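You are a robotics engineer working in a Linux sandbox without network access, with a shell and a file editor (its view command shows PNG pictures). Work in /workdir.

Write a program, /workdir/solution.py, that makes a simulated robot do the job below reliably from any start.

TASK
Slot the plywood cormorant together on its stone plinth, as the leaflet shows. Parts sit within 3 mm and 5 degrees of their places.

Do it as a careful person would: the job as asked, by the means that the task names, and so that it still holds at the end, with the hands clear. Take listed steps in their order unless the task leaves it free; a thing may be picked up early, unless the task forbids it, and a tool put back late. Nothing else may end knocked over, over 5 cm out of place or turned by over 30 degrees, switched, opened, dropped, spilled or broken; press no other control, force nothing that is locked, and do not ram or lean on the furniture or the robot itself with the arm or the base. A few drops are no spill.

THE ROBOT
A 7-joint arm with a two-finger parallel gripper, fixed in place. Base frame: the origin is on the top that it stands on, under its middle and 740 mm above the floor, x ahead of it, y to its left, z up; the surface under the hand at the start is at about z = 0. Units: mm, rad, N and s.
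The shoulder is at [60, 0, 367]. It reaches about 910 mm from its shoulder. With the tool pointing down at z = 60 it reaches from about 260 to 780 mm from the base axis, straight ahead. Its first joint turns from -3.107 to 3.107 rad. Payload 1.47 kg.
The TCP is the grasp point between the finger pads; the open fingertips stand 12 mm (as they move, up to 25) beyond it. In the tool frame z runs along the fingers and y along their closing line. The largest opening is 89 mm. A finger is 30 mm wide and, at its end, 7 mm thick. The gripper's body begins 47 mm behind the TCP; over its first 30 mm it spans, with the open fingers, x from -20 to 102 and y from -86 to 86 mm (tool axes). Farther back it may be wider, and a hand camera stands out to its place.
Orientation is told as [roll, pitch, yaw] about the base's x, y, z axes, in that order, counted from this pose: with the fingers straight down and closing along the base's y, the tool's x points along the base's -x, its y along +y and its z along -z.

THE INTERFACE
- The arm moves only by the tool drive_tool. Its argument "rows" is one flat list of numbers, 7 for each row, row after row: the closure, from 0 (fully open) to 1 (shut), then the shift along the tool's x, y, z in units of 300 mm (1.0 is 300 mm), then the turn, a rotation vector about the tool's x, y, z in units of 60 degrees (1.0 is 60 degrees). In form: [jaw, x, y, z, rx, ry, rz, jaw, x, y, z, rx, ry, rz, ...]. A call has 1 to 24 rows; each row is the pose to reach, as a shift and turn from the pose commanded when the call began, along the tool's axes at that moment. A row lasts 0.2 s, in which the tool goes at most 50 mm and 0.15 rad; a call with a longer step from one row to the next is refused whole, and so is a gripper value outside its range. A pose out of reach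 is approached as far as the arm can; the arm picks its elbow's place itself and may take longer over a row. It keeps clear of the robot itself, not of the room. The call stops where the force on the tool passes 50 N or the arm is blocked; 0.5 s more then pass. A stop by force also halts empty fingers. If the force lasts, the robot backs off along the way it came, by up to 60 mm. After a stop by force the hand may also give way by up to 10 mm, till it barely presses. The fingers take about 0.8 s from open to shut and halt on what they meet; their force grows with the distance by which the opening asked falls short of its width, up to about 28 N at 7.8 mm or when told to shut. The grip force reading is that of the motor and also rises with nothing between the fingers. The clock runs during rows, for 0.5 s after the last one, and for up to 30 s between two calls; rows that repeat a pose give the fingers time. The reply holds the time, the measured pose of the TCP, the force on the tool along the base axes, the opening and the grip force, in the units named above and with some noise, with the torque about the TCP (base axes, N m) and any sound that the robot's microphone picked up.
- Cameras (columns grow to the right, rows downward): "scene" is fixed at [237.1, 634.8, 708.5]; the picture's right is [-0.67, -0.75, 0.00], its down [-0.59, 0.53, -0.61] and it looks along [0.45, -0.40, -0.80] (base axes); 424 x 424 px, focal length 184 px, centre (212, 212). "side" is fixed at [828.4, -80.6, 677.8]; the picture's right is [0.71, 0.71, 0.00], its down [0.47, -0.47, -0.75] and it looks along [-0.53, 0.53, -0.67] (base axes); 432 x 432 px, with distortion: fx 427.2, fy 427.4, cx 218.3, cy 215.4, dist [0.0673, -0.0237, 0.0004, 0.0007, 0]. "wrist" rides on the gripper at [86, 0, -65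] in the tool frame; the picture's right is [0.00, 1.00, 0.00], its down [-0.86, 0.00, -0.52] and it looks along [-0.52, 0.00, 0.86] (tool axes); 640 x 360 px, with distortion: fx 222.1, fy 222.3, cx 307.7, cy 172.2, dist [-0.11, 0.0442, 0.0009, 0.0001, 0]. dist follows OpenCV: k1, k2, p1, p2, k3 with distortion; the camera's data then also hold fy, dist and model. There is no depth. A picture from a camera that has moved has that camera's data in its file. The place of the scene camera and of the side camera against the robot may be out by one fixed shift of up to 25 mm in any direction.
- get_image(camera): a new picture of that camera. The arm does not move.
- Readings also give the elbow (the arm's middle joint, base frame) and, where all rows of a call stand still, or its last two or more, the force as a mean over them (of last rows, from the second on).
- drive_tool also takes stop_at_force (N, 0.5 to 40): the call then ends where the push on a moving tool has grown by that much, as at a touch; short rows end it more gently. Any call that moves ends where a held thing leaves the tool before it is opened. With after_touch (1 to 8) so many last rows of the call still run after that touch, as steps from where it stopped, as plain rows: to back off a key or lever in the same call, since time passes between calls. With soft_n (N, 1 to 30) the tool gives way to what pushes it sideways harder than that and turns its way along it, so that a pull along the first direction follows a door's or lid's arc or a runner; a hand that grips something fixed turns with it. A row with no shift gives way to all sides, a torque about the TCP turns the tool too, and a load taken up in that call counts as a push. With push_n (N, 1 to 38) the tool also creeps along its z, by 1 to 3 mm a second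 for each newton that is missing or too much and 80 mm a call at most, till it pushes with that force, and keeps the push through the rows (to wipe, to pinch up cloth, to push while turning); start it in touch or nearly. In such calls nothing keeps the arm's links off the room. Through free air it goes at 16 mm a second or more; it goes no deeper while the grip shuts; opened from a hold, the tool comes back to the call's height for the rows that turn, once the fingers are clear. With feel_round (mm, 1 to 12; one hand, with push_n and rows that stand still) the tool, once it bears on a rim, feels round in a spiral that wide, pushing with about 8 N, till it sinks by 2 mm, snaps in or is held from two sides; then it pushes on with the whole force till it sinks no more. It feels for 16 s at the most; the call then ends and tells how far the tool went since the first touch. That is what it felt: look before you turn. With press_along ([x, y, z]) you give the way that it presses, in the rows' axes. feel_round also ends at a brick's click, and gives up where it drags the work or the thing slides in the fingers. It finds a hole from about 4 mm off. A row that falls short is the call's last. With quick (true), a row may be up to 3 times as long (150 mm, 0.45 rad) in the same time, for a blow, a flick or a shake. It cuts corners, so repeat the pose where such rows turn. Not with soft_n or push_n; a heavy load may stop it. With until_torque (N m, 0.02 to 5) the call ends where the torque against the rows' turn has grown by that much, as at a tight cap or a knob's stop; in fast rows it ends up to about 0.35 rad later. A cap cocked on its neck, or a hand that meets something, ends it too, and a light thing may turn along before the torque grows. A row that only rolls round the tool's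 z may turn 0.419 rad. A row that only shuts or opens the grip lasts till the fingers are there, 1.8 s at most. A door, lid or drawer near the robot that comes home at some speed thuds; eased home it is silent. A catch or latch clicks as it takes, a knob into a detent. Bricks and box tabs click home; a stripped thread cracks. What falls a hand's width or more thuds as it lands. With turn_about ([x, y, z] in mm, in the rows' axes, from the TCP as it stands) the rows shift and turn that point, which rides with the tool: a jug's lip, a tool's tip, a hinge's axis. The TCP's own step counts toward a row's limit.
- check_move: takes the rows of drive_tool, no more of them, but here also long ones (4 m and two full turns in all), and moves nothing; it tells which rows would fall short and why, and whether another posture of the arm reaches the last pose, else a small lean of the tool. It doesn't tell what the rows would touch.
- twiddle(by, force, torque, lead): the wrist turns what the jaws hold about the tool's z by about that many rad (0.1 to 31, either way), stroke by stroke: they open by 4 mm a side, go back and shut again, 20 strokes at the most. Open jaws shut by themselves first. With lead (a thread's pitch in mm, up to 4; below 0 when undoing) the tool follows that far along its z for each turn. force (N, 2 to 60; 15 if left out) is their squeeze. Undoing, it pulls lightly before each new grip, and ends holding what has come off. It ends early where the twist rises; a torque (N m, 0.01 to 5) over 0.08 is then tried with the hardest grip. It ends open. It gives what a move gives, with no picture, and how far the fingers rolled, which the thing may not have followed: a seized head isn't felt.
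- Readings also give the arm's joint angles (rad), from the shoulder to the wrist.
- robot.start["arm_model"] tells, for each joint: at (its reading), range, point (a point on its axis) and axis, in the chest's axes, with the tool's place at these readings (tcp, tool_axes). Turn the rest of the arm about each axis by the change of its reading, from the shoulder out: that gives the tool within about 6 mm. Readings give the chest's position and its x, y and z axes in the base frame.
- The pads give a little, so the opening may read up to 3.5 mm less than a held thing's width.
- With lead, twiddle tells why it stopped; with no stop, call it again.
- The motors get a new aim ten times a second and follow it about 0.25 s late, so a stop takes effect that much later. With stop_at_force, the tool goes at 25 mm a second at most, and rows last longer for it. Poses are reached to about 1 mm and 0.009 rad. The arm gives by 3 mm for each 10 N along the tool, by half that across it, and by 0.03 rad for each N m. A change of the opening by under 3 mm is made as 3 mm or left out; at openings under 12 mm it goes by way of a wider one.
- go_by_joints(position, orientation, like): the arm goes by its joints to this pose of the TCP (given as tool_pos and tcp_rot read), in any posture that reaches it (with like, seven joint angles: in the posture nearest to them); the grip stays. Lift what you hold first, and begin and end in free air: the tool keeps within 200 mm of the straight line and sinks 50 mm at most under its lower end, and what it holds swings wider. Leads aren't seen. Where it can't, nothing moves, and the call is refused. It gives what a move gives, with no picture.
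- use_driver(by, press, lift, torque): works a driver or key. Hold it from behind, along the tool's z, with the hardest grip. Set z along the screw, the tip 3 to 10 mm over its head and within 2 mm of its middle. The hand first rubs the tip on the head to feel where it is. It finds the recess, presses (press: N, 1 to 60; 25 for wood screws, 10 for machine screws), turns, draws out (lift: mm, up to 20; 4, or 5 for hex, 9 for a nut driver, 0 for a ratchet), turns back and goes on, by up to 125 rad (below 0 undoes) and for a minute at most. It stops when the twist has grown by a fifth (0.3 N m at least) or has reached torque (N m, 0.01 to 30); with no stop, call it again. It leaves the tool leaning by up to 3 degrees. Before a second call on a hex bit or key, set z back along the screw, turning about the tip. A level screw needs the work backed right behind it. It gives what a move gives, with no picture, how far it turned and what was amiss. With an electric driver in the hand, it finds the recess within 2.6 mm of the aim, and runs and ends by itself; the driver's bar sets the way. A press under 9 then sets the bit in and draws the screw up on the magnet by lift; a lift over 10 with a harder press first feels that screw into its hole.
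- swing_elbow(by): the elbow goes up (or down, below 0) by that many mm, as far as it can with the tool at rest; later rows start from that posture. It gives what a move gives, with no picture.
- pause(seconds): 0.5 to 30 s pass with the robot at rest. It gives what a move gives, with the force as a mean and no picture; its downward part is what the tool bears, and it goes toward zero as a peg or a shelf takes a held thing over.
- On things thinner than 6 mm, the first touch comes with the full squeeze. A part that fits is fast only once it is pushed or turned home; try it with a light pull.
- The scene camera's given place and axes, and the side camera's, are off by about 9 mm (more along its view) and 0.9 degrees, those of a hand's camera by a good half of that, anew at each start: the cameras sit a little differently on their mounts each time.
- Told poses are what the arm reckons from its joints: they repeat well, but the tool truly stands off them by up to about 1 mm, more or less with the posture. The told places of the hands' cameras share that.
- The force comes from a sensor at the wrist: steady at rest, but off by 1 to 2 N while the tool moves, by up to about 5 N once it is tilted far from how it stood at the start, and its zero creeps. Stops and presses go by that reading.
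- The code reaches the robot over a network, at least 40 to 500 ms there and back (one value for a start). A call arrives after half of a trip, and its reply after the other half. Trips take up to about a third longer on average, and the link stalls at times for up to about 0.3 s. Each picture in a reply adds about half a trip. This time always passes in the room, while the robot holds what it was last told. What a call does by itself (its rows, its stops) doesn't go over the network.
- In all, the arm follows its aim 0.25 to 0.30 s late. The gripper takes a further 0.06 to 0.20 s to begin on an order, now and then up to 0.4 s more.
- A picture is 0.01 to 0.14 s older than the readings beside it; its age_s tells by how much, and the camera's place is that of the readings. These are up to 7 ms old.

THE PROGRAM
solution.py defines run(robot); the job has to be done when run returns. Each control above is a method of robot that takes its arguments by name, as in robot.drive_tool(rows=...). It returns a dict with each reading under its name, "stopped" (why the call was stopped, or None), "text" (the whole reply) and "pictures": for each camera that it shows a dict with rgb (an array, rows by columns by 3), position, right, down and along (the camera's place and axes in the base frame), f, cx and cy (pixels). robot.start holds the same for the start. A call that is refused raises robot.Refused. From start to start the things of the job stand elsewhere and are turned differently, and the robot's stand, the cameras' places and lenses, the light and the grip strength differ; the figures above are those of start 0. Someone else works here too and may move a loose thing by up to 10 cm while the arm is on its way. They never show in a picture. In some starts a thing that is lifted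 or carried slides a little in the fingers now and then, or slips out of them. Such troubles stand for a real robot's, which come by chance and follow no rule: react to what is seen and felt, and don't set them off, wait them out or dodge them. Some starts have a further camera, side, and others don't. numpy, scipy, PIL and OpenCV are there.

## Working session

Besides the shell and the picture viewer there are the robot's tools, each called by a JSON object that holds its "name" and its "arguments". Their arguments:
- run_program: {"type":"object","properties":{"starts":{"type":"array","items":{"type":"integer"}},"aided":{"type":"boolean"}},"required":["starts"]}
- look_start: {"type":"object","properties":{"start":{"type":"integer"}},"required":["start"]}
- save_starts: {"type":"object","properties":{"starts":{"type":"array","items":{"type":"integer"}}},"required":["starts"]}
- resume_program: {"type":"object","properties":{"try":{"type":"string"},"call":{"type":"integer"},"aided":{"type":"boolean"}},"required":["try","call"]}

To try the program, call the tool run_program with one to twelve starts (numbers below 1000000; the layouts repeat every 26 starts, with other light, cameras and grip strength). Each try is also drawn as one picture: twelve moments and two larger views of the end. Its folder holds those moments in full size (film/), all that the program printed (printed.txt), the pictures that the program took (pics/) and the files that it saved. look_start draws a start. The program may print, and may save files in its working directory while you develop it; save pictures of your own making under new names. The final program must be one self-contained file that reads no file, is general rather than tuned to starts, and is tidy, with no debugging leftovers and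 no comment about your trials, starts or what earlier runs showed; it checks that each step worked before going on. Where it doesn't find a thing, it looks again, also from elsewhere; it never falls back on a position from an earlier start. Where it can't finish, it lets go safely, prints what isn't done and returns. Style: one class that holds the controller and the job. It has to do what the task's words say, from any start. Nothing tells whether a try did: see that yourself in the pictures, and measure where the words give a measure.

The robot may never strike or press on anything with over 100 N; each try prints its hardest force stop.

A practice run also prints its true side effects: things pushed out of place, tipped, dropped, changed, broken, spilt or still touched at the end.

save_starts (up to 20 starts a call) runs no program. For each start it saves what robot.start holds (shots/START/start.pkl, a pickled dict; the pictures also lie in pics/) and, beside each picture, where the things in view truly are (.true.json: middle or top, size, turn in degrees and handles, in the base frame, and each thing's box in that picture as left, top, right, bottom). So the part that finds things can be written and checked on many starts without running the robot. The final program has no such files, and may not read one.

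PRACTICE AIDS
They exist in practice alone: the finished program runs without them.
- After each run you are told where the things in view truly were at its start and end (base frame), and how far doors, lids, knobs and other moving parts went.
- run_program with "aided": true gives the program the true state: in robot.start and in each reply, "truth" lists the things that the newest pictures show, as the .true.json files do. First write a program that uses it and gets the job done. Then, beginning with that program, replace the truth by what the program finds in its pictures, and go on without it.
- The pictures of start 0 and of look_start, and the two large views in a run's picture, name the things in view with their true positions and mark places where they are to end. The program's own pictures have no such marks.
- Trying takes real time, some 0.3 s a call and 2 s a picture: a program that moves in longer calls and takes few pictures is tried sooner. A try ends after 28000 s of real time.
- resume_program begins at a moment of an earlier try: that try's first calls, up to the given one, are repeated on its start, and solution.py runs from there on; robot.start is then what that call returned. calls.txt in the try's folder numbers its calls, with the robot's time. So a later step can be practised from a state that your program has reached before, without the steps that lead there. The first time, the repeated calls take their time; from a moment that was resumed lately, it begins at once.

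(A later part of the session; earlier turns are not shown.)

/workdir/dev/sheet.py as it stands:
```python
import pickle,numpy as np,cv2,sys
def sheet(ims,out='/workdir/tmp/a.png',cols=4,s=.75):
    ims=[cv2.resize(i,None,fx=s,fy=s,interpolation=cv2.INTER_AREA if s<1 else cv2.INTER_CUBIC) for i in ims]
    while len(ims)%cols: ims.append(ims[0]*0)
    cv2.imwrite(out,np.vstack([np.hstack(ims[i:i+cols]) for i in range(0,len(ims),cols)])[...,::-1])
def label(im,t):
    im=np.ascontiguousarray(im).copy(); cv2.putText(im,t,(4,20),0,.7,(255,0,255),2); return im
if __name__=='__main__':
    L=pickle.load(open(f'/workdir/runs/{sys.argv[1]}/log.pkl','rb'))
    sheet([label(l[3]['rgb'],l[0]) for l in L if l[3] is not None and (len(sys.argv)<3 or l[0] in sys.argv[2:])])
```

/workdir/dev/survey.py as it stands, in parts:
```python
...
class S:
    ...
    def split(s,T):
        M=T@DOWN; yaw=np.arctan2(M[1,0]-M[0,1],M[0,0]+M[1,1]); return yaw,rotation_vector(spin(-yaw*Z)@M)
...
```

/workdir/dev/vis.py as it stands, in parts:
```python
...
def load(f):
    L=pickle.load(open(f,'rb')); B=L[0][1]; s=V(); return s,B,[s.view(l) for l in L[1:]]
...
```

View /workdir/runs/015_start1/film.png

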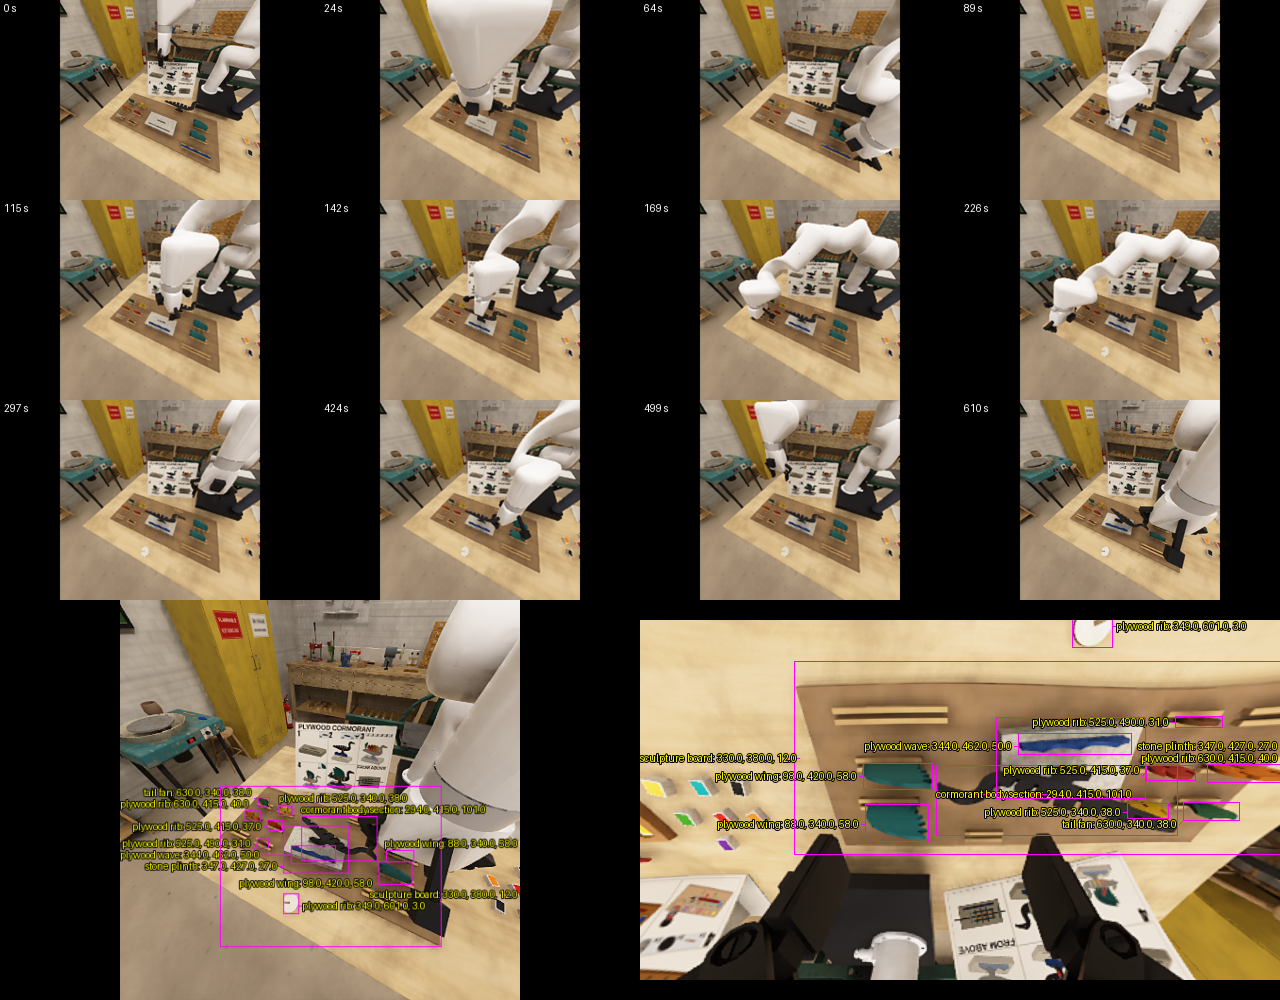

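```bash
cd /workdir && cat dev/off.py; grep -v "swing" runs/015_start1/full.txt | awk '$1>=178 && $1<=320' | grep -v " plan " | cut -c1-170 | head -90
```

```text
import pickle,glob,sys,time
src="".join(open(f"/workdir/src/{f}.py").read() for f in ("a_geometry","b_shapes","b2_solids","b3_paint","b4_grips","c_motion","d_vision","e_job"))
exec(compile(src,'/tmp/off_src.py','exec')); open('/tmp/off_src.py','w').write(src)
from sheet import sheet,label as caption
np.set_printoptions(precision=2,suppress=True,linewidth=200)
RACK=dict(wave=(240,-110),body=(90,115),white=(-300,-110),yellow=(-195,40),orange=(-300,-35),red=(-195,-35),brown=(-195,-110),tail=(-300,40),wing1=(242,40),wing2=(232,-35))
class O(Cormorant):
    def __init__(s): s.mount=np.zeros(6); s.white=np.ones(3,np.float32); s.poses={}; s.ground=12; s.random=np.random.default_rng(0)
    def tool(s): return frame(Rotation.from_euler('xyz',s.now['tcp_rot']).as_matrix()@DOWN[:3,:3],s.now['tool_pos'])
    def view(s,l):
        s.now=l[2]; s.robot=SimpleNamespace(get_image=lambda camera:dict(pictures=dict(wrist=l[3]))); v=s.look(); v.tag=l[0]; v.truth=l[1]; return v
    def draw(s,v,names,k=2,reach=1.5):
        im=cv2.resize((v.rgb**.8*255*(.6+.4*v.clear[...,None])).astype(np.uint8),None,fx=k,fy=k,interpolation=cv2.INTER_CUBIC)
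        for n in names:
            for P,c in ((s.silhouette(n,s.poses,v)[1],(255,0,255)),(s.edges(n,s.poses,v,reach)[1],(0,255,0))):
                for p in P: cv2.circle(im,tuple(np.round(((p+.5)*k-.5)*16).astype(int)),12,c,-1,cv2.LINE_AA,4)
        return caption(im,v.tag)
def six(T): return np.r_[T[:3,3],np.degrees(rotation_vector(T))]
RUNS=sorted(glob.glob('/workdir/runs/01[12]_*/log.pkl'))
178 picked white 6.0 [-0.3  0.  -0.5] tilt 0
180 SETBACK the white part slipped out of the fingers
183 survey
202    fit plinth 3 [24, 25, 26, 27] [-0.2 -0.2  0.5  0.   0.   0. ] 0.79
202    fit body 1 [24, 25, 26, 27] [ 0.7 -0.   0.   0.1 -0.   0. ] 0.85
202    fit white 1 [24, 25, 26, 27] [ 0.2  2.   0.3 -0.9 -0.   0.7] 0.02
202    fit white 1 [24, 25, 26, 27] [0.2 2.4 0.  0.  0.  0.5] 0.02
202    fit white 1 [24, 25, 26, 27] [-0.2 -3.3 -0.5  1.7  0.  -0.9] 0.02
202    fit white 1 [24, 25, 26, 27] [-0.3 -4.  -0.   0.   0.  -0.6] 0.02
202    fit white 1 [24, 25, 26, 27] [-1.4  6.4 -0.9  6.8 -0.  -0.6] 0.31
202    fit white 1 [24, 25, 26, 27] [ 1.  -0.7  2.3 -8.2  1.2  2.8] 0.46
202    fit yellow 1 [24, 25, 26, 27] [ 0.3  0.   0.4 -0.5  0.  -0.3] 0.79
202    fit yellow 1 [24, 25, 26, 27] [ 0.3  0.1  0.3  0.   0.  -0.2] 0.78
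202    fit orange 1 [24, 25, 26, 27] [-0.3 -0.1 -0.1 -0.2  0.2  0.1] 0.76
202    fit orange 1 [24, 25, 26, 27] [-0.3 -0.1 -0.   0.   0.   0.1] 0.75
202    fit red 1 [24, 25, 26, 27] [-0.4 -0.4  0.3  0.2  0.1  0.4] 0.81
202    fit red 1 [24, 25, 26, 27] [-0.4 -0.4  0.2  0.   0.   0.4] 0.81
202    fit brown 1 [24, 25, 26, 27] [-0.7 -0.4  1.   0.4 -3.5  1. ] 0.73
202    fit brown 1 [24, 25, 26, 27] [-0.6 -0.5  0.6  0.   0.   1.1] 0.72
202    fit tail 1 [24, 25, 26, 27] [-0.1 -0.5  1.1 -0.6 -0.7  0.1] 0.88
202    fit tail 1 [24, 25, 26, 27] [-0.3 -0.3  1.   0.   0.   0.2] 0.90
202    fit wing1 1 [24, 25, 26, 27] [-0.1 -0.1 -0.2 -0.5  0.6 -0.1] 0.73
202    fit wing1 1 [24, 25, 26, 27] [-0.2  0.   0.1  0.   0.  -0.4] 0.74
202    fit wing2 1 [24, 25, 26, 27] [-0.  -0.1  0.  -0.2  0.8 -0.1] 0.73
202    fit wing2 1 [24, 25, 26, 27] [-0.2 -0.1  0.2  0.   0.  -0.1] 0.74
202 mount [ 6.   2.4  3.8 -0.7  0.5  0.2] ground 10.7 missing []
215    fit white 1 [28, 29] [-0.  0. -0. -0.  0.  0.] 0.00
222    fit white 1 [28, 29, 30] [-0.  0. -0. -0.  0.  0.] 0.00
226    fit white 1 [28, 29, 30, 31] [-0.  0. -0. -0.  0.  0.] 0.00
226 survey
243    fit plinth 3 [32, 33, 34, 35] [-0.4  0.1  0.3  0.   0.   0. ] 0.82
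243    fit body 1 [32, 33, 34, 35] [ 0.2  0.   0.  -0.1 -0.  -0. ] 0.81
243    fit white 1 [32, 33, 34, 35] [ 3.3 -4.3 -7.4 -2.7  5.7  5.6] 0.43
243    fit yellow 1 [32, 33, 34, 35] [ 0.2 -0.   0.1  0.4 -0.8 -0.3] 0.73
243    fit yellow 1 [32, 33, 34, 35] [ 0.1 -0.1  0.1  0.   0.  -0.3] 0.74
243    fit orange 1 [32, 33, 34, 35] [-0.1 -0.1 -0.6 -0.8  0.9 -0.3] 0.79
243    fit orange 1 [32, 33, 34, 35] [-0.1  0.1 -0.4  0.   0.  -0.1] 0.78
243    fit red 1 [32, 33, 34, 35] [-0.1 -0.1  0.1 -0.8  0.8 -0.5] 0.81
243    fit red 1 [32, 33, 34, 35] [-0.   0.1  0.1  0.   0.  -0.4] 0.81
243    fit brown 1 [32, 33, 34, 35] [ 0.4 -0.3  0.3 -2.1  5.4 -0.3] 0.75
243    fit brown 1 [32, 33, 34, 35] [ 0.   0.1  0.3  0.   0.  -0. ] 0.70
243    fit tail 1 [32, 33, 34, 35] [-0.1 -0.2  0.5 -1.6 -0.8 -0.4] 0.88
243    fit tail 1 [32, 33, 34, 35] [-0.3  0.2  0.4  0.   0.   0.1] 0.86
243    fit wing1 1 [32, 33, 34, 35] [ 0.2 -0.1 -0.2 -0.   0.2  0.5] 0.73
243    fit wing1 1 [32, 33, 34, 35] [ 0.2 -0.1 -0.2  0.   0.   0.4] 0.72
243    fit wing2 1 [32, 33, 34, 35] [-0.   0.3 -0.1  0.4  0.2 -0. ] 0.72
243    fit wing2 1 [32, 33, 34, 35] [-0.   0.1 -0.1  0.   0.   0.2] 0.72
243 mount [ 6.   2.4  3.8 -0.7  0.5  0.2] ground 10.7 missing []
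243 SETBACK the white part was not found
255    fit white 1 [36, 37] [-0.  0. -0.  0.  0.  0.] 0.00
262    fit white 1 [36, 37, 38] [-0.  0. -0.  0.  0.  0.] 0.00
265    fit white 1 [36, 37, 38, 39] [-0.  0. -0.  0.  0.  0.] 0.00
265 survey
282    fit plinth 3 [40, 41, 42, 43] [-0.   0.1  0.3  0.   0.  -0. ] 0.80
282    fit body 1 [40, 41, 42, 43] [ 0.1  0.  -0.1  0.   0.   0. ] 0.80
282    fit white 1 [40, 41, 42, 43] [-2.5  0.1  0.5 -2.1  0.5 -2. ] 0.36
282    fit white 1 [40, 41, 42, 43] [-2.2 -1.2 -3.4  0.   0.2  0.2] 0.05
282    fit white 1 [40, 41, 42, 43] [-1.8  3.4 -0.   0.   0.   1.1] 0.09
282    fit white 1 [40, 41, 42, 43] [-0.5  1.1 -0.8  0.9  0.2 -1.6] 0.25
282    fit white 1 [40, 41, 42, 43] [ 1.2  1.3 -0.6  0.   0.  -3.7] 0.30
282    fit white 1 [40, 41, 42, 43] [-3.5 -2.2 -5.8 -3.5 -0.5  2.6] 0.21
282    fit white 1 [40, 41, 42, 43] [ 0.6 -2.2 -0.2  0.   0.   0.6] 0.13
282    fit white 1 [40, 41, 42, 43] [-0.4  1.8 -0.  -3.1 -1.4  5.7] 0.33
282    fit white 1 [40, 41, 42, 43] [ 2.5 -3.7  5.   7.1 -1.4  3.9] 0.29
282    fit white 1 [40, 41, 42, 43] [-1.4 -0.1  1.8  5.1 -6.1 -6.8] 0.18
282    fit yellow 1 [40, 41, 42, 43] [-0.1 -0.4  0.4 -0.8 -1.2  0.1] 0.78
282    fit yellow 1 [40, 41, 42, 43] [-0.1 -0.4  0.4  0.   0.  -0.1] 0.77
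282    fit orange 1 [40, 41, 42, 43] [ 0.3  0.  -0.9 -0.4  0.1 -0. ] 0.76
282    fit orange 1 [40, 41, 42, 43] [ 0.3  0.1 -0.6  0.   0.   0.1] 0.75
282    fit red 1 [40, 41, 42, 43] [ 0.1 -0.1  0.5 -1.  -0.2 -0. ] 0.78
282    fit red 1 [40, 41, 42, 43] [ 0.   0.2  0.4  0.   0.  -0. ] 0.77
282    fit brown 1 [40, 41, 42, 43] [ 0.8  0.7  1.5  2.5 10.1 -1.6] 0.72
282    fit brown 1 [40, 41, 42, 43] [ 0.3  0.2  0.4  0.   0.  -1.3] 0.73
282    fit tail 1 [40, 41, 42, 43] [ 0.4 -0.4  0.4 -1.3 -0.3 -0.1] 0.84
282    fit tail 1 [40, 41, 42, 43] [ 0.3 -0.   0.4  0.   0.   0.3] 0.84
282    fit wing1 1 [40, 41, 42, 43] [-0.1  0.2 -0.2 -0.2  0.2  0.1] 0.74
282    fit wing1 1 [40, 41, 42, 43] [-0.2  0.3 -0.1  0.   0.   0. ] 0.74
282    fit wing2 1 [40, 41, 42, 43] [-0.1  0.3 -0.1  0.2  0.3 -0.3] 0.76
282    fit wing2 1 [40, 41, 42, 43] [-0.1  0.2  0.1  0.   0.  -0.2] 0.75
282 mount [ 6.   2.4  3.8 -0.7  0.5  0.2] ground 10.7 missing ['white']
282 survey
308    fit plinth 3 [44, 45, 46, 47] [-0.1 -0.1  0.3  0.   0.   0. ] 0.82
308    fit body 1 [44, 45, 46, 47] [ 0.  -0.  -0.1 -0.  -0.  -0. ] 0.83
308    fit white 1 [44, 45, 46, 47] [  3.6  -1.5  -3.2  -2.7   1.9 -10. ] 0.36
308    fit white 1 [44, 45, 46, 47] [ 3.6 -1.6 -0.4  0.   0.  -9.5] 0.27
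308    fit white 1 [44, 45, 46, 47] [ 0.3  4.9 -2.9  3.4  1.2 -7.4] 0.41
308    fit white 1 [44, 45, 46, 47] [ 1.2  5.1 -0.3  0.   0.  -5.6] 0.28
308    fit yellow 1 [44, 45, 46, 47] [ 0.2  0.1  0.5 -0.3  1.8  0.2] 0.71
308    fit yellow 1 [44, 45, 46, 47] [0.2 0.2 0.4 0.  0.  0.1] 0.72
308    fit orange 1 [44, 45, 46, 47] [-0.4 -0.1 -0.5  0.4  1.1 -0. ] 0.73
```

```bash
cd /workdir && grep -v "^[0-9]* *fit " runs/015_start16/full.txt | awk '$1>=300' | cut -c1-200 | head -90
```

```text
307 down True left -0.6 [0.4, 0.2, -0.2] [-0.5  0.3  0.2] tilt 0 [-0.1  0.1]
314    swing dq 0.76 t 1.8 err 0.02 [0.8 0.4]
320    swing dq 3.82 t 5.9 err 0.04 [0.7 0.2]
320 INSPECT orange True [-0.5 -0.2 -0.1] tilt 0
328    swing dq 5.05 t 8.1 err 0.04 [0.5 0.3]
331    swing dq 1.56 t 3.2 err 0.00 [0.7 0.2]
331 located red [-0.5 -0.8 -0.1] tilt 0
331 plan red cost 5.1 rise 15.6 [  0.   -0.   59.7   0.   -0.  180. ] cpu 0.8
337    swing dq 0.81 t 1.8 err 0.01 [0.9 0.3]
347 picked red 6.0 [-0.1  0.3 -0.2] tilt 1
348 stopped the held thing left the tool; the commanded pose is now the measured one
350 SETBACK the red part slipped out of the fingers
353 survey
359    swing dq 1.01 t 2.1 err 0.01 [0.3 0.3]
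362    swing dq 1.27 t 3.6 err 0.02 [1.1 0.1]
367    swing dq 2.93 t 4.7 err 0.06 [1.2 0. ]
370    swing dq 1.00 t 3.3 err 0.01 [0.5 0.2]
370 mount [-2.7 -1.1 -6.8  0.   0.5 -0.8] ground 11.0 missing []
378    swing dq 0.47 t 7.3 err 0.01 [0.3 0. ]
381    swing dq 1.54 t 3.2 err 0.01 [0.3 0.1]
381 located red [-1.2  0.9 -5. ] tilt 94
381 plan red cost 7.0 rise 12.3 [  6.8  -0.   62.9  25.1   0.  178.2] cpu 0.8
388    swing dq 1.61 t 2.8 err 0.02 [0.8 0.4]
400 picked red 6.0 [-1.   0.9 -5.3] tilt 95
403    swing dq 0.53 t 1.8 err 0.01 [0.4 0.4]
403 grip [  0.4   0.5 -10.2] tilt 110 -> [  0.4   0.5 -10.2] tilt 110 slide 0.0
403 SETBACK the sculpture is not where it was
403 plan red cost 0.2 rise 0.0 [  7.   -0.   62.6  25.1   0.  178.2] cpu 0.1
406    swing dq 0.75 t 2.7 err 0.01 [0.6 0.3]
407 grip [  1.8   0.1 -14.1] tilt 115 -> [  1.8   0.1 -14.1] tilt 115 slide 0.0
409 STOP None [-0.2, 0.5, 15.2] [ 1.2  4.5  9.8 -0.8  0.3  0.2] [0.021, 0.461, 0.033, 2.168, 0.532, 0.55, 1.155]
409 SETBACK the arm stopped short (None)
409 plan red cost 0.0 rise 0.0 [  7.   -0.   62.6  25.1   0.  178.2] cpu 0.1
410 STOP None [0.1, 0.4, -0.5] [-1.3 -4.4 -9.4  0.6 -0.1 -0.2] [0.031, 0.428, 0.023, 2.18, 0.515, 0.581, 1.178]
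410 SETBACK the arm stopped short (None)
410 plan red cost 0.0 rise 0.0 [  7.   -0.   62.6  25.1   0.  178.2] cpu 0.2
412    swing dq 0.03 t 1.2 err 0.03 [0.9 0.3]
412 grip [  0.6  -0.2 -13.5] tilt 113 -> [  0.6  -0.2 -13.5] tilt 113 slide 0.0
416 down False left 16.6 [0.2, 0.2, 0.2] [  0.8  -0.1 -12.7] tilt 113 [ 0.5 -0.4]
418 down False left 16.6 [-0.2, 0.3, 0.3] [  0.8  -0.1 -12.7] tilt 112 [0. 0.]
419 grip [  1.5  -0.1 -13.1] tilt 112 -> [  1.5  -0.1 -13.1] tilt 112 slide 0.0
424 down False left 16.8 [0.0, 0.5, 0.3] [  1.   -0.2 -12.9] tilt 113 [0.1 0. ]
426 down False left 16.7 [0.2, 0.3, 0.5] [  0.7  -0.5 -12.8] tilt 113 [ 0.3 -0.2]
427 grip [  1.    0.  -13.1] tilt 113 -> [  1.    0.  -13.1] tilt 113 slide 0.0
433 down False left 16.5 [0.1, 0.1, 0.3] [  0.8  -0.9 -12.6] tilt 113 [ 0.1 -0.1]
434 down False left 16.5 [0.9, -0.2, -0.1] [  0.6  -0.8 -12.5] tilt 113 [-0.2 -0.1]
436 grip [  1.3  -0.4 -13.1] tilt 113 -> [  1.3  -0.4 -13.1] tilt 113 slide 0.0
440 down False left 16.5 [0.1, 0.4, 0.3] [  0.9   0.3 -12.5] tilt 113 [0.4 0. ]
442 down False left 16.5 [0.0, 0.6, 0.7] [  1.   -0.8 -12.5] tilt 113 [0.1 0. ]
443 grip [  1.    0.  -12.9] tilt 113 -> [  1.    0.  -12.9] tilt 113 slide 0.0
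447 down False left 16.6 [-0.4, 0.5, 0.3] [  1.2  -0.9 -12.6] tilt 113 [ 0.7 -0.7]
449 down False left 16.6 [-0.1, 0.2, 0.2] [  1.1  -1.  -12.6] tilt 113 [0. 0.]
450 grip [  1.2  -1.4 -12.8] tilt 113 -> [  1.2  -1.4 -12.8] tilt 113 slide 0.0
453 down False left 16.4 [0.7, 0.6, -0.1] [  0.3   0.7 -12.5] tilt 112 [ 0.2 -0.1]
455 down False left 16.4 [0.9, 0.5, 0.2] [  0.3   0.5 -12.5] tilt 112 [0.2 0. ]
456 grip [  0.6   1.3 -12.5] tilt 112 -> [  0.6   1.3 -12.5] tilt 112 slide 0.0
463 down False left 16.7 [0.0, 0.6, 0.3] [  1.5  -0.5 -12.7] tilt 113 [-0.1  0.4]
464 down False left 16.7 [0.2, 0.1, 0.2] [  1.3  -0.7 -12.7] tilt 113 [ 0.2 -0.1]
466 grip [  1.3   0.1 -12.4] tilt 113 -> [  1.3   0.1 -12.4] tilt 113 slide 0.2
467 STOP None [-0.6, -1.3, 13.9] [ 1.1  4.2  8.7 -0.3 -0.  -0.1] [0.044, 0.466, 0.017, 2.161, 0.529, 0.559, 1.169]
467 SETBACK the arm stopped short (None)
467 plan red cost 0.0 rise 0.0 [  7.   -0.   62.6  25.1   0.  178.2] cpu 0.2
469 STOP None [0.1, 0.6, -0.3] [-1.1 -4.1 -8.   0.3  0.1 -0. ] [0.049, 0.428, 0.009, 2.176, 0.517, 0.585, 1.185]
469 SETBACK the arm stopped short (None)
469 plan red cost 0.0 rise 0.0 [  7.   -0.   62.6  25.1   0.  178.2] cpu 0.1
470    swing dq 0.02 t 1.2 err 0.02 [0.3 0.1]
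470 grip [  2.2  -0.5 -12.3] tilt 116 -> [  2.2  -0.5 -12.3] tilt 116 slide 0.0
475 down False left 16.0 [0.4, 0.3, 0.2] [  2.2  -0.3 -13. ] tilt 116 [0.2 0.1]
477 down False left 16.0 [0.3, 0.5, 0.3] [  2.1  -0.5 -13. ] tilt 116 [ 0.1 -0.1]
478 grip [  2.2  -0.5 -12.3] tilt 116 -> [  2.2  -0.5 -12.3] tilt 116 slide 0.0
480 STOP None [-1.0, 0.9, 14.3] [ 2.4  3.5  8.  -0.7 -0.   0.3] [0.042, 0.463, 0.019, 2.169, 0.539, 0.546, 1.152]
480 SETBACK the arm stopped short (None)
480 plan red cost 0.0 rise 0.0 [  7.   -0.   62.6  25.1   0.  178.2] cpu 0.2
481 STOP None [0.3, 0.3, -0.3] [-2.5 -2.9 -7.7  0.3 -0.  -0.2] [0.049, 0.428, 0.007, 2.18, 0.524, 0.576, 1.175]
481 SETBACK the arm stopped short (None)
481 plan red cost 0.0 rise 0.0 [  7.   -0.   62.6  25.1   0.  178.2] cpu 0.1
482    swing dq 0.02 t 1.2 err 0.01 [0.5 0.2]
482 grip [  2.8  -0.5 -12.5] tilt 115 -> [  2.8  -0.5 -12.5] tilt 115 slide 0.0
484 STOP None [0.5, 0.8, 13.5] [ 2.   4.3  7.2 -0.4  0.1  0. ] [0.044, 0.469, 0.014, 2.161, 0.538, 0.555, 1.157]
484 SETBACK the arm stopped short (None)
484 plan red cost 0.0 rise 0.0 [  7.   -0.   62.6  25.1   0.  178.2] cpu 0.1
486 STOP None [0.5, 0.6, -0.6] [-1.9 -4.4 -7.8  0.4  0.   0.3] [0.049, 0.431, 0.005, 2.176, 0.52, 0.585, 1.171]
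486 SETBACK the arm stopped short (None)
486 plan red cost 0.0 rise 0.0 [  7.   -0.   62.6  25.1   0.  178.2] cpu 0.2
487    swing dq 0.02 t 1.3 err 0.01 [0.4 0.2]
487 grip [  2.1   0.2 -12.2] tilt 115 -> [  2.1   0.2 -12.2] tilt 115 slide 0.0
492 down False left 15.8 [0.2, 0.5, -0.2] [  2.5   0.  -12.8] tilt 116 [0.5 0.3]
494 down False left 15.8 [0.0, 0.5, 0.4] [  2.5   0.  -12.8] tilt 116 [0. 0.]
495 grip [  2.6   0.3 -11.9] tilt 116 -> [  2.6   0.3 -11.9] tilt 116 slide 0.0
501 down False left 15.8 [-0.3, 0.4, 0.0] [  1.9  -0.2 -11.9] tilt 115 [ 0.8 -0.3]
```

```bash
cd /workdir && for s in 7 10 13 19; do echo == $s; grep -v "^[0-9]* *fit \|swing\|located\|plan\|picked" runs/015_start$s/full.txt | grep -v "down True\|INSPECT.*True" | cut -c1-150 | grep -v "grip .*slide 0.0"; done; python -c "
import pickle
L=pickle.load(open('runs/015_start16/log.pkl','rb'))
for t in L[-3][1][:3]: print(t)
print(L[-3][2].keys()); print(L[-3][2]['text'])"
```

```text
== 7
40 mount [ 0.9 -0.4  8.1 -0.9  0.3 -0. ] ground 10.3 missing []
97 down False left 10.3 [0.1, -0.4, 1.2] [ 0.6  1.6 -0.3] tilt 1 [0.7 0. ]
99 down False left 10.2 [0.0, -0.7, 1.0] [ 0.5  0.9 -0.2] tilt 1 [-0.4  0. ]
156 grip [ 0.3 -0.5 -1.7] tilt 0 -> [ 0.3 -0.5 -1.7] tilt 0 slide 0.2
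163 down False left 17.6 [-0.6, -0.7, -0.3] [ 1.1  0.  -2.7] tilt 0 [ 1.  -0.2]
165 down False left 17.0 [-0.6, -0.2, -0.4] [ 0.7  0.2 -2.1] tilt 1 [0.2 0.3]
398 grip [-0.9 -0.3  0.6] tilt 0 -> [-0.9 -0.3  0.6] tilt 0 slide 0.3
634 down False left 5.6 [0.3, -1.3, 0.2] [1.3 0.3 0.2] tilt 0 [0.5 0.3]
636 down False left 5.2 [0.2, -1.3, 0.1] [ 1.5  0.4 -0.4] tilt 0 [ 0.1 -0.2]
== 10
33 mount [ 6.7 -0.9 -0.3 -0.2 -0.3 -0.1] ground 11.6 missing []
388 grip [-1.   0.4 -6.2] tilt 0 -> [-1.   0.4 -6.2] tilt 0 slide 0.1
397 down False left 4.9 [-0.1, -0.6, 0.8] [-0.7 -0.3 -6.9] tilt 0 [0.3 0.1]
399 down False left 4.4 [0.2, -0.3, 0.5] [-1.   0.5 -6.4] tilt 0 [ 0.3 -0.9]
400 down False left 4.4 [0.3, -0.7, 0.7] [-0.9  0.3 -6.4] tilt 0 [-0.1  0.2]
473 INSPECT wing1 False [2.8 3.9 0.1] tilt 2
473 SETBACK the wing1 part does not sit in its place
== 13
33 mount [ 0.2 -5.7  6.4  0.1 -0.1 -0.3] ground 10.4 missing []
75 down False left 6.1 [0.3, 0.4, 0.0] [-0.7 -0.3 -0.1] tilt 1 [0.1 0.2]
77 down False left 5.5 [0.0, -0.6, 0.3] [-0.3 -0.4 -0.5] tilt 2 [ 0.4 -0.7]
78 down False left 5.4 [-0.3, -0.5, 0.7] [-0.3 -0.2 -0.4] tilt 2 [-0.3  0. ]
120 down False left 17.6 [-0.8, 0.1, 0.3] [-0.6  0.3  0.3] tilt 0 [0.4 0.6]
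255 grip [-0.2 -1.4  0.5] tilt 1 -> [-0.2 -1.4  0.5] tilt 1 slide 1.0
482 down False left 3.4 [-0.2, -0.4, 0.8] [1.4 0.9 0.4] tilt 1 [0.3 0.2]
483 down False left 2.4 [-0.4, 0.0, 0.7] [1.5 1.6 0.4] tilt 1 [ 0.7 -0.1]
== 19
35 mount [-2.2 -2.2 -6.8 -0.6 -0.2 -0.4] ground 10.9 missing []
79 down False left 8.5 [-0.1, -0.2, -1.4] [-0.3  0.2  0.5] tilt 0 [0.  0.4]
100 INSPECT wave False [0.1 0.5 3. ] tilt 3
100 SETBACK the wave part does not sit in its place
262 grip [-1.8 -1.3 -0.3] tilt 0 -> [-1.8 -1.3 -0.3] tilt 0 slide 2.0
270 down False left 5.9 [-0.1, 1.1, 0.7] [-2.2 -1.1 -0.1] tilt 0 [ 0.1 -0.1]
272 down False left 5.8 [0.1, 0.5, 0.5] [-2.  -1.7  0. ] tilt 0 [0.8 0.6]
274 grip [-2.6 -1.8  0.1] tilt 0 -> [-2.6 -1.8  0.1] tilt 0 slide 3.3
327 grip [0.9 1.2 0.1] tilt 0 -> [0.9 1.2 0.1] tilt 0 slide 1.1
373 grip [2.5 0.5 0. ] tilt 0 -> [2.5 0.5 0. ] tilt 0 slide 1.9
382 down False left 7.3 [0.0, 0.2, 0.4] [2.4 0.6 0. ] tilt 0 [1.1 0.1]
383 down False left 7.2 [0.0, 0.3, 0.4] [2.3 0.5 0.1] tilt 0 [-0.1 -0.1]
386 grip [ 1.8  0.7 -0.2] tilt 0 -> [ 1.8  0.7 -0.2] tilt 0 slide 1.8
395 down False left 7.2 [-0.2, 0.2, -0.1] [1.9 0.3 0.1] tilt 0 [0.5 0.1]
396 down False left 7.4 [0.0, 0.1, 0.1] [ 2.6  0.5 -0.1] tilt 0 [0.7 0.2]
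398 grip [2.  0.6 0. ] tilt 0 -> [2.  0.6 0. ] tilt 0 slide 2.7
409 down False left 7.4 [0.0, 0.0, 0.1] [ 2.3  1.  -0.1] tilt 0 [ 0.3 -0.1]
410 down False left 7.4 [0.1, 0.1, 0.2] [ 2.1  1.  -0.1] tilt 0 [-0.2  0. ]
413 grip [1.7 1.2 0.1] tilt 0 -> [1.7 1.2 0.1] tilt 0 slide 2.1
{'name': 'cormorant body section', 'centre': [460.0, 374.0, 107.0], 'size': [253.0, 6.0, 166.0], 'yaw': 90.0, 'tilt': 0, 'foot_top_z': [24.0, 191.0]}
{'name': 'plywood rib', 'centre': [540.0, 175.0, 31.0], 'size': [42.0, 6.0, 37.0], 'yaw': 90.0, 'tilt': 0, 'foot_top_z': [12.0, 49.0]}
{'name': 'plywood rib', 'centre': [541.0, 67.0, 56.0], 'size': [60.0, 6.0, 50.0], 'yaw': -91.0, 'tilt': 116, 'foot_top_z': [18.0, 93.0]}
dict_keys(['stopped', 'text', 't', 'tool_pos', 'tcp_rot', 'ft_force', 'wrist_torque', 'width', 'finger_force', 'joint angles', 'elbow', "joints allow a turn about the tool's z of", 'chest position', 'chest axes'])
t: 495.4
tool_pos: [540.9, 62.8, 104.5]
tcp_rot: [-0.005, -0.271, 1.574]
ft_force: [0.3, 0.6, -0.4]
wrist_torque: [-0.05, 0.06, -0.01]
width: 6.0
finger_force: 22.8
joint angles: [0.059, 0.445, 0.002, 2.178, 0.524, 0.559, 1.176]
elbow: [233.0, 10.1, 609.0]
joints allow a turn about the tool's z of: [2.094, -5.236]
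chest position: [-0.0, -0.2, 366.8]
chest axes: [[1.0, 0.0, 0.0], [0.0, 1.0, 0.0], [0.0, 0.0, 1.0]]
```

```bash
cd /workdir && grep -v "swing" runs/015_start19/full.txt | awk '$1>=235 && $1<=430' | cut -c1-150; for s in 1 7 10 13 16 19; do echo == $s; grep "located" runs/015_start$s/full.txt | head -10 | awk '{printf "%s ", $0} END {print ""}' | sed 's/[0-9]* located//g; s/tilt 0//g'; done
```

```text
245    fit yellow 1 [32, 33] [ 0.  -0.2 -0.5  1.1  0.8  0.7] 0.73
245    fit yellow 1 [32, 33] [ 0.  -0.3  0.   0.   0.   0.2] 0.77
245 located yellow [ 0.2 -0.4 -0.1] tilt 0
245 plan yellow cost 5.8 rise 18.1 [-0.   0.  61.7  0.  -0.   0. ] cpu 0.8
258 picked yellow 5.9 [-0.  -0.9 -0.3] tilt 0
262    fit yellow 1 [34] [-0.  -0.6 -5.  -0.  -0.  -0.1] 0.89
262 grip [-1.8 -1.3 -0.3] tilt 0 -> [-1.8 -1.3 -0.3] tilt 0 slide 2.0
262    fit body 2 [34] [ 0.2  0.   0.  -0.  -0.  -0. ] 0.71
270 down False left 5.9 [-0.1, 1.1, 0.7] [-2.2 -1.1 -0.1] tilt 0 [ 0.1 -0.1]
272 down False left 5.8 [0.1, 0.5, 0.5] [-2.  -1.7  0. ] tilt 0 [0.8 0.6]
274    fit yellow 1 [35] [-0.  -0.7 -6.3  0.  -0.  -0.1] 0.90
274 grip [-2.6 -1.8  0.1] tilt 0 -> [-2.6 -1.8  0.1] tilt 0 slide 3.3
274    fit body 2 [35] [ 0.3  0.   0.  -0.  -0.  -0. ] 0.71
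285 down True left -0.0 [0.2, 0.3, -0.2] [-1.5 -1.7 -0.2] tilt 0 [ 0.1 -0.3]
296    fit plinth 4 [36, 37] [ 0.4 -0.2  0.   0.   0.  -0.4] 0.76
296    fit body 2 [36, 37] [-0.   0.1 -0.   0.2  0.   0. ] 0.74
296    fit yellow 1 [36, 37] [-0.6 -0.1 -0.3 -0.4 -1.3  0.6] 0.75
296 INSPECT yellow True [-0.4 -0.6 -0.1] tilt 0
310    fit orange 1 [38, 39] [ 0.6  0.  -1.4  1.9 -1.1 -0.3] 0.82
310    fit orange 1 [38, 39] [ 0.6 -0.1 -0.5  0.   0.  -0.1] 0.78
310 located orange [-0.3  0.5 -0.1] tilt 0
310 plan orange cost 4.6 rise 14.3 [  0.   -0.   65.7   0.   -0.  180. ] cpu 0.6
324 picked orange 5.9 [-0.2  0.4 -0.5] tilt 0
327    fit orange 1 [40] [ 0.   1.  -4.1 -0.   0.  -0.1] 0.92
327 grip [0.9 1.2 0.1] tilt 0 -> [0.9 1.2 0.1] tilt 0 slide 1.1
327    fit body 3 [40] [-0.5  0.   0.  -0.  -0.   0. ] 0.77
338 down True left 2.0 [1.6, 0.6, 2.6] [ 0.9  1.1 -0.4] tilt 0 [0.4 0.3]
350    fit plinth 5 [41, 42] [ 0.3  0.5 -0.6  0.   0.   0.1] 0.74
350    fit body 3 [41, 42] [ 0.2  0.  -0.2 -0.  -0.   0. ] 0.67
350    fit orange 1 [41, 42] [-0.2 -0.8 -1.3 -2.2 -0.7 -0.3] 0.67
350 INSPECT orange True [-0.3 -1.2 -0.1] tilt 0
356    fit red 1 [43, 44] [ 0.3 -0.3 -1.3 -3.2 -1.5 -0.1] 0.83
356    fit red 1 [43, 44] [ 0.2  0.1 -0.   0.   0.  -0. ] 0.78
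356 located red [ 0.3  0.8 -0.1] tilt 0
356 plan red cost 5.1 rise 15.6 [  0.   -0.   59.7   0.   -0.  180. ] cpu 0.8
370 picked red 5.9 [-0.1  0.5 -0.3] tilt 0
373    fit red 1 [45] [ 0.   0.8 -4.9 -0.   0.  -0. ] 0.96
373 grip [2.5 0.5 0. ] tilt 0 -> [2.5 0.5 0. ] tilt 0 slide 1.9
373    fit body 4 [45] [-0.5  0.   0.  -0.  -0.   0. ] 0.60
382 down False left 7.3 [0.0, 0.2, 0.4] [2.4 0.6 0. ] tilt 0 [1.1 0.1]
383 down False left 7.2 [0.0, 0.3, 0.4] [2.3 0.5 0.1] tilt 0 [-0.1 -0.1]
386    fit red 1 [46] [ 0.   0.7 -4.8 -0.  -0.  -0. ] 0.96
386 grip [ 1.8  0.7 -0.2] tilt 0 -> [ 1.8  0.7 -0.2] tilt 0 slide 1.8
386    fit body 4 [46] [ 0.3  0.   0.  -0.  -0.   0. ] 0.61
395 down False left 7.2 [-0.2, 0.2, -0.1] [1.9 0.3 0.1] tilt 0 [0.5 0.1]
396 down False left 7.4 [0.0, 0.1, 0.1] [ 2.6  0.5 -0.1] tilt 0 [0.7 0.2]
398    fit red 1 [47] [ 0.   0.7 -5.7 -0.  -0.  -0.1] 0.93
398 grip [2.  0.6 0. ] tilt 0 -> [2.  0.6 0. ] tilt 0 slide 2.7
398    fit body 4 [47] [ 0.1  0.  -0.  -0.  -0.   0. ] 0.68
409 down False left 7.4 [0.0, 0.0, 0.1] [ 2.3  1.  -0.1] tilt 0 [ 0.3 -0.1]
410 down False left 7.4 [0.1, 0.1, 0.2] [ 2.1  1.  -0.1] tilt 0 [-0.2  0. ]
413    fit red 1 [48] [ 0.   0.7 -5.1 -0.  -0.  -0. ] 0.96
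413 grip [1.7 1.2 0.1] tilt 0 -> [1.7 1.2 0.1] tilt 0 slide 2.1
413    fit body 4 [48] [ 0.1  0.  -0.  -0.  -0.   0. ] 0.68
424 down True left 0.2 [-0.1, 0.0, -0.5] [2.  1.3 0.1] tilt 0 [-0.1  0.3]
== 1
 wave [0.4 0.3 0. ]   body [ 0.5 -0.3 -0.1]   white [-0.1  0.6 -0.6]   white [-197.4  146.2  -14.3] tilt 90  white [-203.8  132.9   18.8] tilt 90  white [-203.4  130.1   31.6] tilt 90  white [ 130.5  -79.9 -130.9] tilt 90 
== 7
 wave [0.8 1.2 0. ]   body [ 1.  -0.6 -0.2]   white [ 0.6 -1.2 -0.6]   yellow [ 0.2 -0.9 -0.1]   orange [ 0.  -0.5 -0.1]   red [-0.8 -0.5  0. ]   brown [-0.4  0.   0.4]   tail [0.2 0.4 0. ]   wing1 [-0.5  0.9  0. ]   wing2 [0.7 0.7 0. ]  
== 10
 wave [-0.4  0.1  0. ]   body [-0.5  0.1 -0.1]   white [-0.4 -1.2 -0.6]   yellow [ 0.2 -0.8 -0.1]   orange [ 0.6  0.8 -0.1]   red [ 0.1  1.5 -0.1]   brown [0.7 1.5 0.4]   tail [-1.1 -0.5  0. ]   wing1 [2.4 0.2 0. ]   wing1 [ 1.5  1.4 -0.3] tilt 2 
== 13
 wave [-0.1 -2.7  0. ]   body [-0.9 -0.1 -0.1]   white [-0.8 -0.8 -0.6]   yellow [-0.6 -0.8 -0.1]   orange [-0.1  1.1  0.6]   red [ 0.5  0.6 -0.1]   brown [0.1 0.2 0.4]   tail [1.3 0.9 0. ]   wing1 [1.5 1.  0. ]   wing2 [1.6 1.8 0. ]  
== 16
 wave [ 0.3 -0.9  0. ]   body [-0.8  0.6 -0.2]   white [ 0.2  0.8 -0.6]   yellow [ 0.6  0.1 -0.1]   orange [-0.3 -0.6 -0.1]   red [-0.5 -0.8 -0.1]   red [-1.2  0.9 -5. ] tilt 94 
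== 19
 wave [0.5 0.4 0. ]   wave [-0.2  0.4 -1.2] tilt 3  body [ 0.4  0.4 -0.2]   white [ 0.2 -0.8 -0.6]   yellow [ 0.2 -0.4 -0.1]   orange [-0.3  0.5 -0.1]   red [ 0.3  0.8 -0.1]   brown [-0.2 -0.1  0.4]   tail [-0.6 -0.6  0. ]   wing1 [0.1 0.9 0. ]  
```

```bash
cd /workdir && python - <<'E'
import re
for s in (1,7,10,13,16,19):
    L=open(f'runs/015_start{s}/full.txt').read().split('\n'); print('==',s,[l for l in L if 'mount' in l][0])
    first=False
    for i,l in enumerate(L):
        if ' plan ' in l and 'cost' in l: pl=l
        if ' picked ' in l: first=True; pk=l
        if ' grip ' in l and first:
            first=False
            print(pk.split()[2].ljust(7),re.findall(r'\[.*?\]',pl)[0].split()[-2:],'pick',re.findall(r'\[.*?\]',pk)[0],'hover',re.findall(r'\[.*?\]',l)[0],'fit',re.findall(r'\[.*?\]',L[i-1])[1][:22],'base',re.findall(r'\[.*?\]',L[i+1])[1][:12] if 'fit' in L[i+1] else '')
E
```

```text
== 1 39 mount [ 6.   2.4  3.8 -0.7  0.5  0.2] ground 10.7 missing []
wave    ['180.', ']'] pick [ 0.7  0.5 -0.2] hover [ 0.6 -0.8 -0.3] fit [ 0.  -0.8  1.5 -0.  - base [ 0.1  0.6  
body    ['0.', ']'] pick [-0.2 -0.6 -0.3] hover [-0.1 -0.6 -0. ] fit [-0.   0.5  0.1  0.  - base [-0.  -0.1  
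== 7 40 mount [ 0.9 -0.4  8.1 -0.9  0.3 -0. ] ground 10.3 missing []
wave    ['0.', ']'] pick [1.1 1.6 0.1] hover [ 0.3  1.3 -0.5] fit [ 1.1  0.8  2.4 -0.1   base [-0.1  0.1  
body    ['0.', ']'] pick [ 1.  -0.4  0.1] hover [ 0.3 -0.5 -1.7] fit [-0.   0.3 -3.2  0.    base [-0.   0.7  
white   ['0.', '178.2]'] pick [ 0.  -0.8 -0.5] hover [-0.5 -0.4 -0.6] fit [-0. -0. -0. -0. -0.   base [-0.5 -0.   
yellow  ['0.', ']'] pick [ 0.6  0.1 -0.7] hover [-0.8 -0.9 -0.3] fit [ 0.  -0.  -1.7  0.    base [ 0.3  0.   
orange  ['0.', ']'] pick [ 0.5 -0.2 -0.4] hover [-0.1 -0.9 -0.6] fit [ 0.  -0.  -2.4 -0.    base [-0.4  0.  -
red     ['0.', ']'] pick [-1.1  0.1 -0.3] hover [-0.9 -0.3  0.6] fit [ 0.   0.  -3.3  0.  - base [ 0.8 -0.  -
brown   ['0.', ']'] pick [-0.2 -0.4  0. ] hover [0.3 1.  0.1] fit [-0.   1.6  0.3  0.    base [-0.8 -0.   
tail    ['0.', ']'] pick [-0.3  0.4  0.5] hover [1.3 1.  0.3] fit [ 0.   1.4  2.5  0.    base [-0.2 -0.   
wing1   ['180.', ']'] pick [-0.5  0.1  0.1] hover [-0.6  0.7 -0.7] fit [-0.  -1.1  1.3  0.    base [ 1.2 -0.  -
wing2   ['180.', ']'] pick [ 0.6 -0.3 -0.2] hover [1.3 0.8 0.3] fit [-0.  -1.   0.8  0.    base [-0.7  0.   
== 10 33 mount [ 6.7 -0.9 -0.3 -0.2 -0.3 -0.1] ground 11.6 missing []
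wave    ['0.', ']'] pick [-0.3 -0.2 -0.4] hover [-0.9 -0.4  0.1] fit [-0.   0.5  4.3  0.    base [-0.  -0.2  
body    ['-0.', '179.6]'] pick [-0.   0.4 -0.1] hover [-0.   0.8  0. ] fit [ 0.1 -0.8 -0.5 -0.1   base [-0.  -0.6  
white   ['0.', ']'] pick [-1.1 -1.  -0.2] hover [-1.4 -0.  -0.4] fit [-0. -0.  0.  0.  0.   base [0.8 0.  0. 
yellow  ['180.', ']'] pick [ 0.  -0.6 -0.5] hover [-0.9 -0.8 -0.1] fit [ 0.  -1.2  1.  -0.    base [-0.5 -0.  -
orange  ['0.', ']'] pick [ 0.5  1.2 -0.6] hover [1.4 0.8 0.1] fit [ 0.   1.1  2.8  0.  - base [-0.2  0.   
red     ['0.', ']'] pick [-0.1  1.4 -0.5] hover [ 1.6 -0.3 -4.2] fit [-0.   0.8 -2.2  0.    base [-0.1 -0.  -
brown   ['0.', ']'] pick [0.7 1.3 0.2] hover [ 1.3 -0.1 -5.4] fit [ 0.2  0.9 -1.8  0.    base [-0.9 -0.   
tail    ['180.', ']'] pick [-0.9 -0.4 -0.2] hover [-1.   0.4 -6.2] fit [-0.  -1.1 -3.1 -0.    base [-0.3 -0.  -
wing1   ['180.', ']'] pick [2.2 0.3 0.4] hover [2.7 0.8 0.3] fit [-0.   0.   0.4  0.  - base [ 0.7  0.  -
wing1   ['180.', ']'] pick [ 1.4  1.2 -0.4] hover [ 1.5  0.9 -0.2] fit [-0.   0.1  0.  -0.    base [-0.7  0.  -
wing2   ['180.', ']'] pick [ 1.7  2.3 -0.3] hover [2.1 2.5 0.6] fit [-0.   0.4 -1.  -0.  - base [-0.2  0.   
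== 13 33 mount [ 0.2 -5.7  6.4  0.1 -0.1 -0.3] ground 10.4 missing []
wave    ['0.', ']'] pick [-0.7 -0.7  0.7] hover [-0.8 -0.2  0.7] fit [ 0.2  0.8  1.4 -0.    base [-0.  -0.7  
body    ['-0.', '179.6]'] pick [-0.7 -0.3 -0. ] hover [-0.9 -0.2 -0.2] fit [-0.  0. -0. -0.  0.   base [0.  0.4 0. 
white   ['0.', '178.2]'] pick [-0.4  0.2  0.3] hover [ 0.2  1.2 -0.3] fit [-0.  0.  0.  0. -0.   base [-0.2  0.   
yellow  ['180.', ']'] pick [-1.  -0.7 -0.2] hover [ 0.4  0.9 -0.5] fit [ 0.   0.3 -1.9  0.    base [ 0.1 -0.   
orange  ['0.', ']'] pick [-0.1  1.   0.2] hover [-0.2 -1.4  0.5] fit [-0.  -0.2 -4.  -0.    base [-0.4  0.   
red     ['0.', ']'] pick [ 1.   0.1 -0.3] hover [-0.2 -1.   0. ] fit [ 0.  -0.5 -2.2 -0.  - base [ 0.  0.  0.
brown   ['0.', ']'] pick [-0.9  0.1 -0.1] hover [-0.7 -0.9  0.2] fit [ 0.4 -0.2 -2.9 -0.    base [-0.  0. -0.
tail    ['0.', ']'] pick [ 1.9  0.9 -0.4] hover [-0.2 -1.6 -0. ] fit [-0.  -0.3  0.2  0.    base [-0.5 -0.  -
wing1   ['180.', ']'] pick [ 1.6  0.2 -0.1] hover [1.2 0.  0.4] fit [-0.  -1.   3.3 -0.    base [0.1 0.  0. 
wing2   ['180.', ']'] pick [1.7 1.2 0.2] hover [2.1 1.2 0.5] fit [-0.  -0.9  2.6 -0.  - base [ 0.4  0.   
== 16 36 mount [-2.7 -1.1 -6.8  0.   0.5 -0.8] ground 11.0 missing []
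wave    ['0.', '176.1]'] pick [ 1.3 -0.1 -0.3] hover [ 0.9 -0.1  0.7] fit [ 0.8  0.7  1.7 -0.1   base [ 0.   0.5  
body    ['0.', ']'] pick [ 0.1 -0.4  0.1] hover [ 0.  -0.4  0.1] fit [-0.  -0.8  0.1  0.  - base [-0.   0.1  
white   ['0.', ']'] pick [ 0.2 -0.1 -0. ] hover [ 0.3 -0.4 -0.7] fit [ 0.4 -0.2  1.2 -0.  - base [ 0.6  0.   
yellow  ['180.', ']'] pick [ 0.9  0.1 -0.1] hover [-0.  -0.1 -0.7] fit [ 0.  -0.5 -4.4 -0.    base [ 0.1 -0.   
orange  ['180.', ']'] pick [-0.4 -0.4 -0.1] hover [-0.   0.4 -0.4] fit [ 0.  -0.   0.5 -0.  - base [0.1 0.  0. 
red     ['0.', '178.2]'] pick [-1.   0.9 -5.3] hover [  0.4   0.5 -10.2] fit [-0.7 -0.3 -2.3  0.    base [-1.5 -0.   
== 19 35 mount [-2.2 -2.2 -6.8 -0.6 -0.2 -0.4] ground 10.9 missing []
wave    ['0.', '176.1]'] pick [0.1 0.8 0.1] hover [0.4 0.8 0.1] fit [ 1.8 -0.4  3.9 -0.    base [ 0.1  0.1  
wave    ['0.', ']'] pick [-0.   0.6 -0.5] hover [ 0.1  0.9 -0. ] fit [-0.   0.4  1.7  0.  - base [-0.1  0.3  
body    ['0.', ']'] pick [ 0.   0.5 -0.4] hover [-0.1  0.6  0.2] fit [-0.   0.4  0.3  0.    base [-0.   0.1  
white   ['0.', '178.2]'] pick [-0.3 -1.6 -0.8] hover [-1.8 -1.1 -0.4] fit [-0. -0.  0.  0.  0. - base [0.5 0.  0. 
yellow  ['0.', ']'] pick [-0.  -0.9 -0.3] hover [-1.8 -1.3 -0.3] fit [-0.  -0.6 -5.  -0.  - base [ 0.2  0.   
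orange  ['180.', ']'] pick [-0.2  0.4 -0.5] hover [0.9 1.2 0.1] fit [ 0.   1.  -4.1 -0.    base [-0.5  0.   
red     ['180.', ']'] pick [-0.1  0.5 -0.3] hover [2.5 0.5 0. ] fit [ 0.   0.8 -4.9 -0.    base [-0.5  0.   
brown   ['0.', ']'] pick [-0.6 -0.  -0. ] hover [ 1.7  0.7 -0.5] fit [-0.   1.   0.2  0.    base [ 0.2  0.   
tail    ['180.', ']'] pick [-0.5 -1.2 -0.4] hover [-2.1 -0.8  0.5] fit [ 0.  -0.9  2.3 -0.  - base [-0.7  0.   
wing1   ['180.', ']'] pick [ 0.1  0.6 -0.2] hover [0.2 0.1 0.2] fit [-0.   0.3  5.  -0.  - base [ 0.2  0.   
wing2   ['180.', ']'] pick [0.4 2.7 0.8] hover [-0.2  1.9  0.6] fit [-0.   0.8  3.4  0.    base [-0.4 -0.   
```

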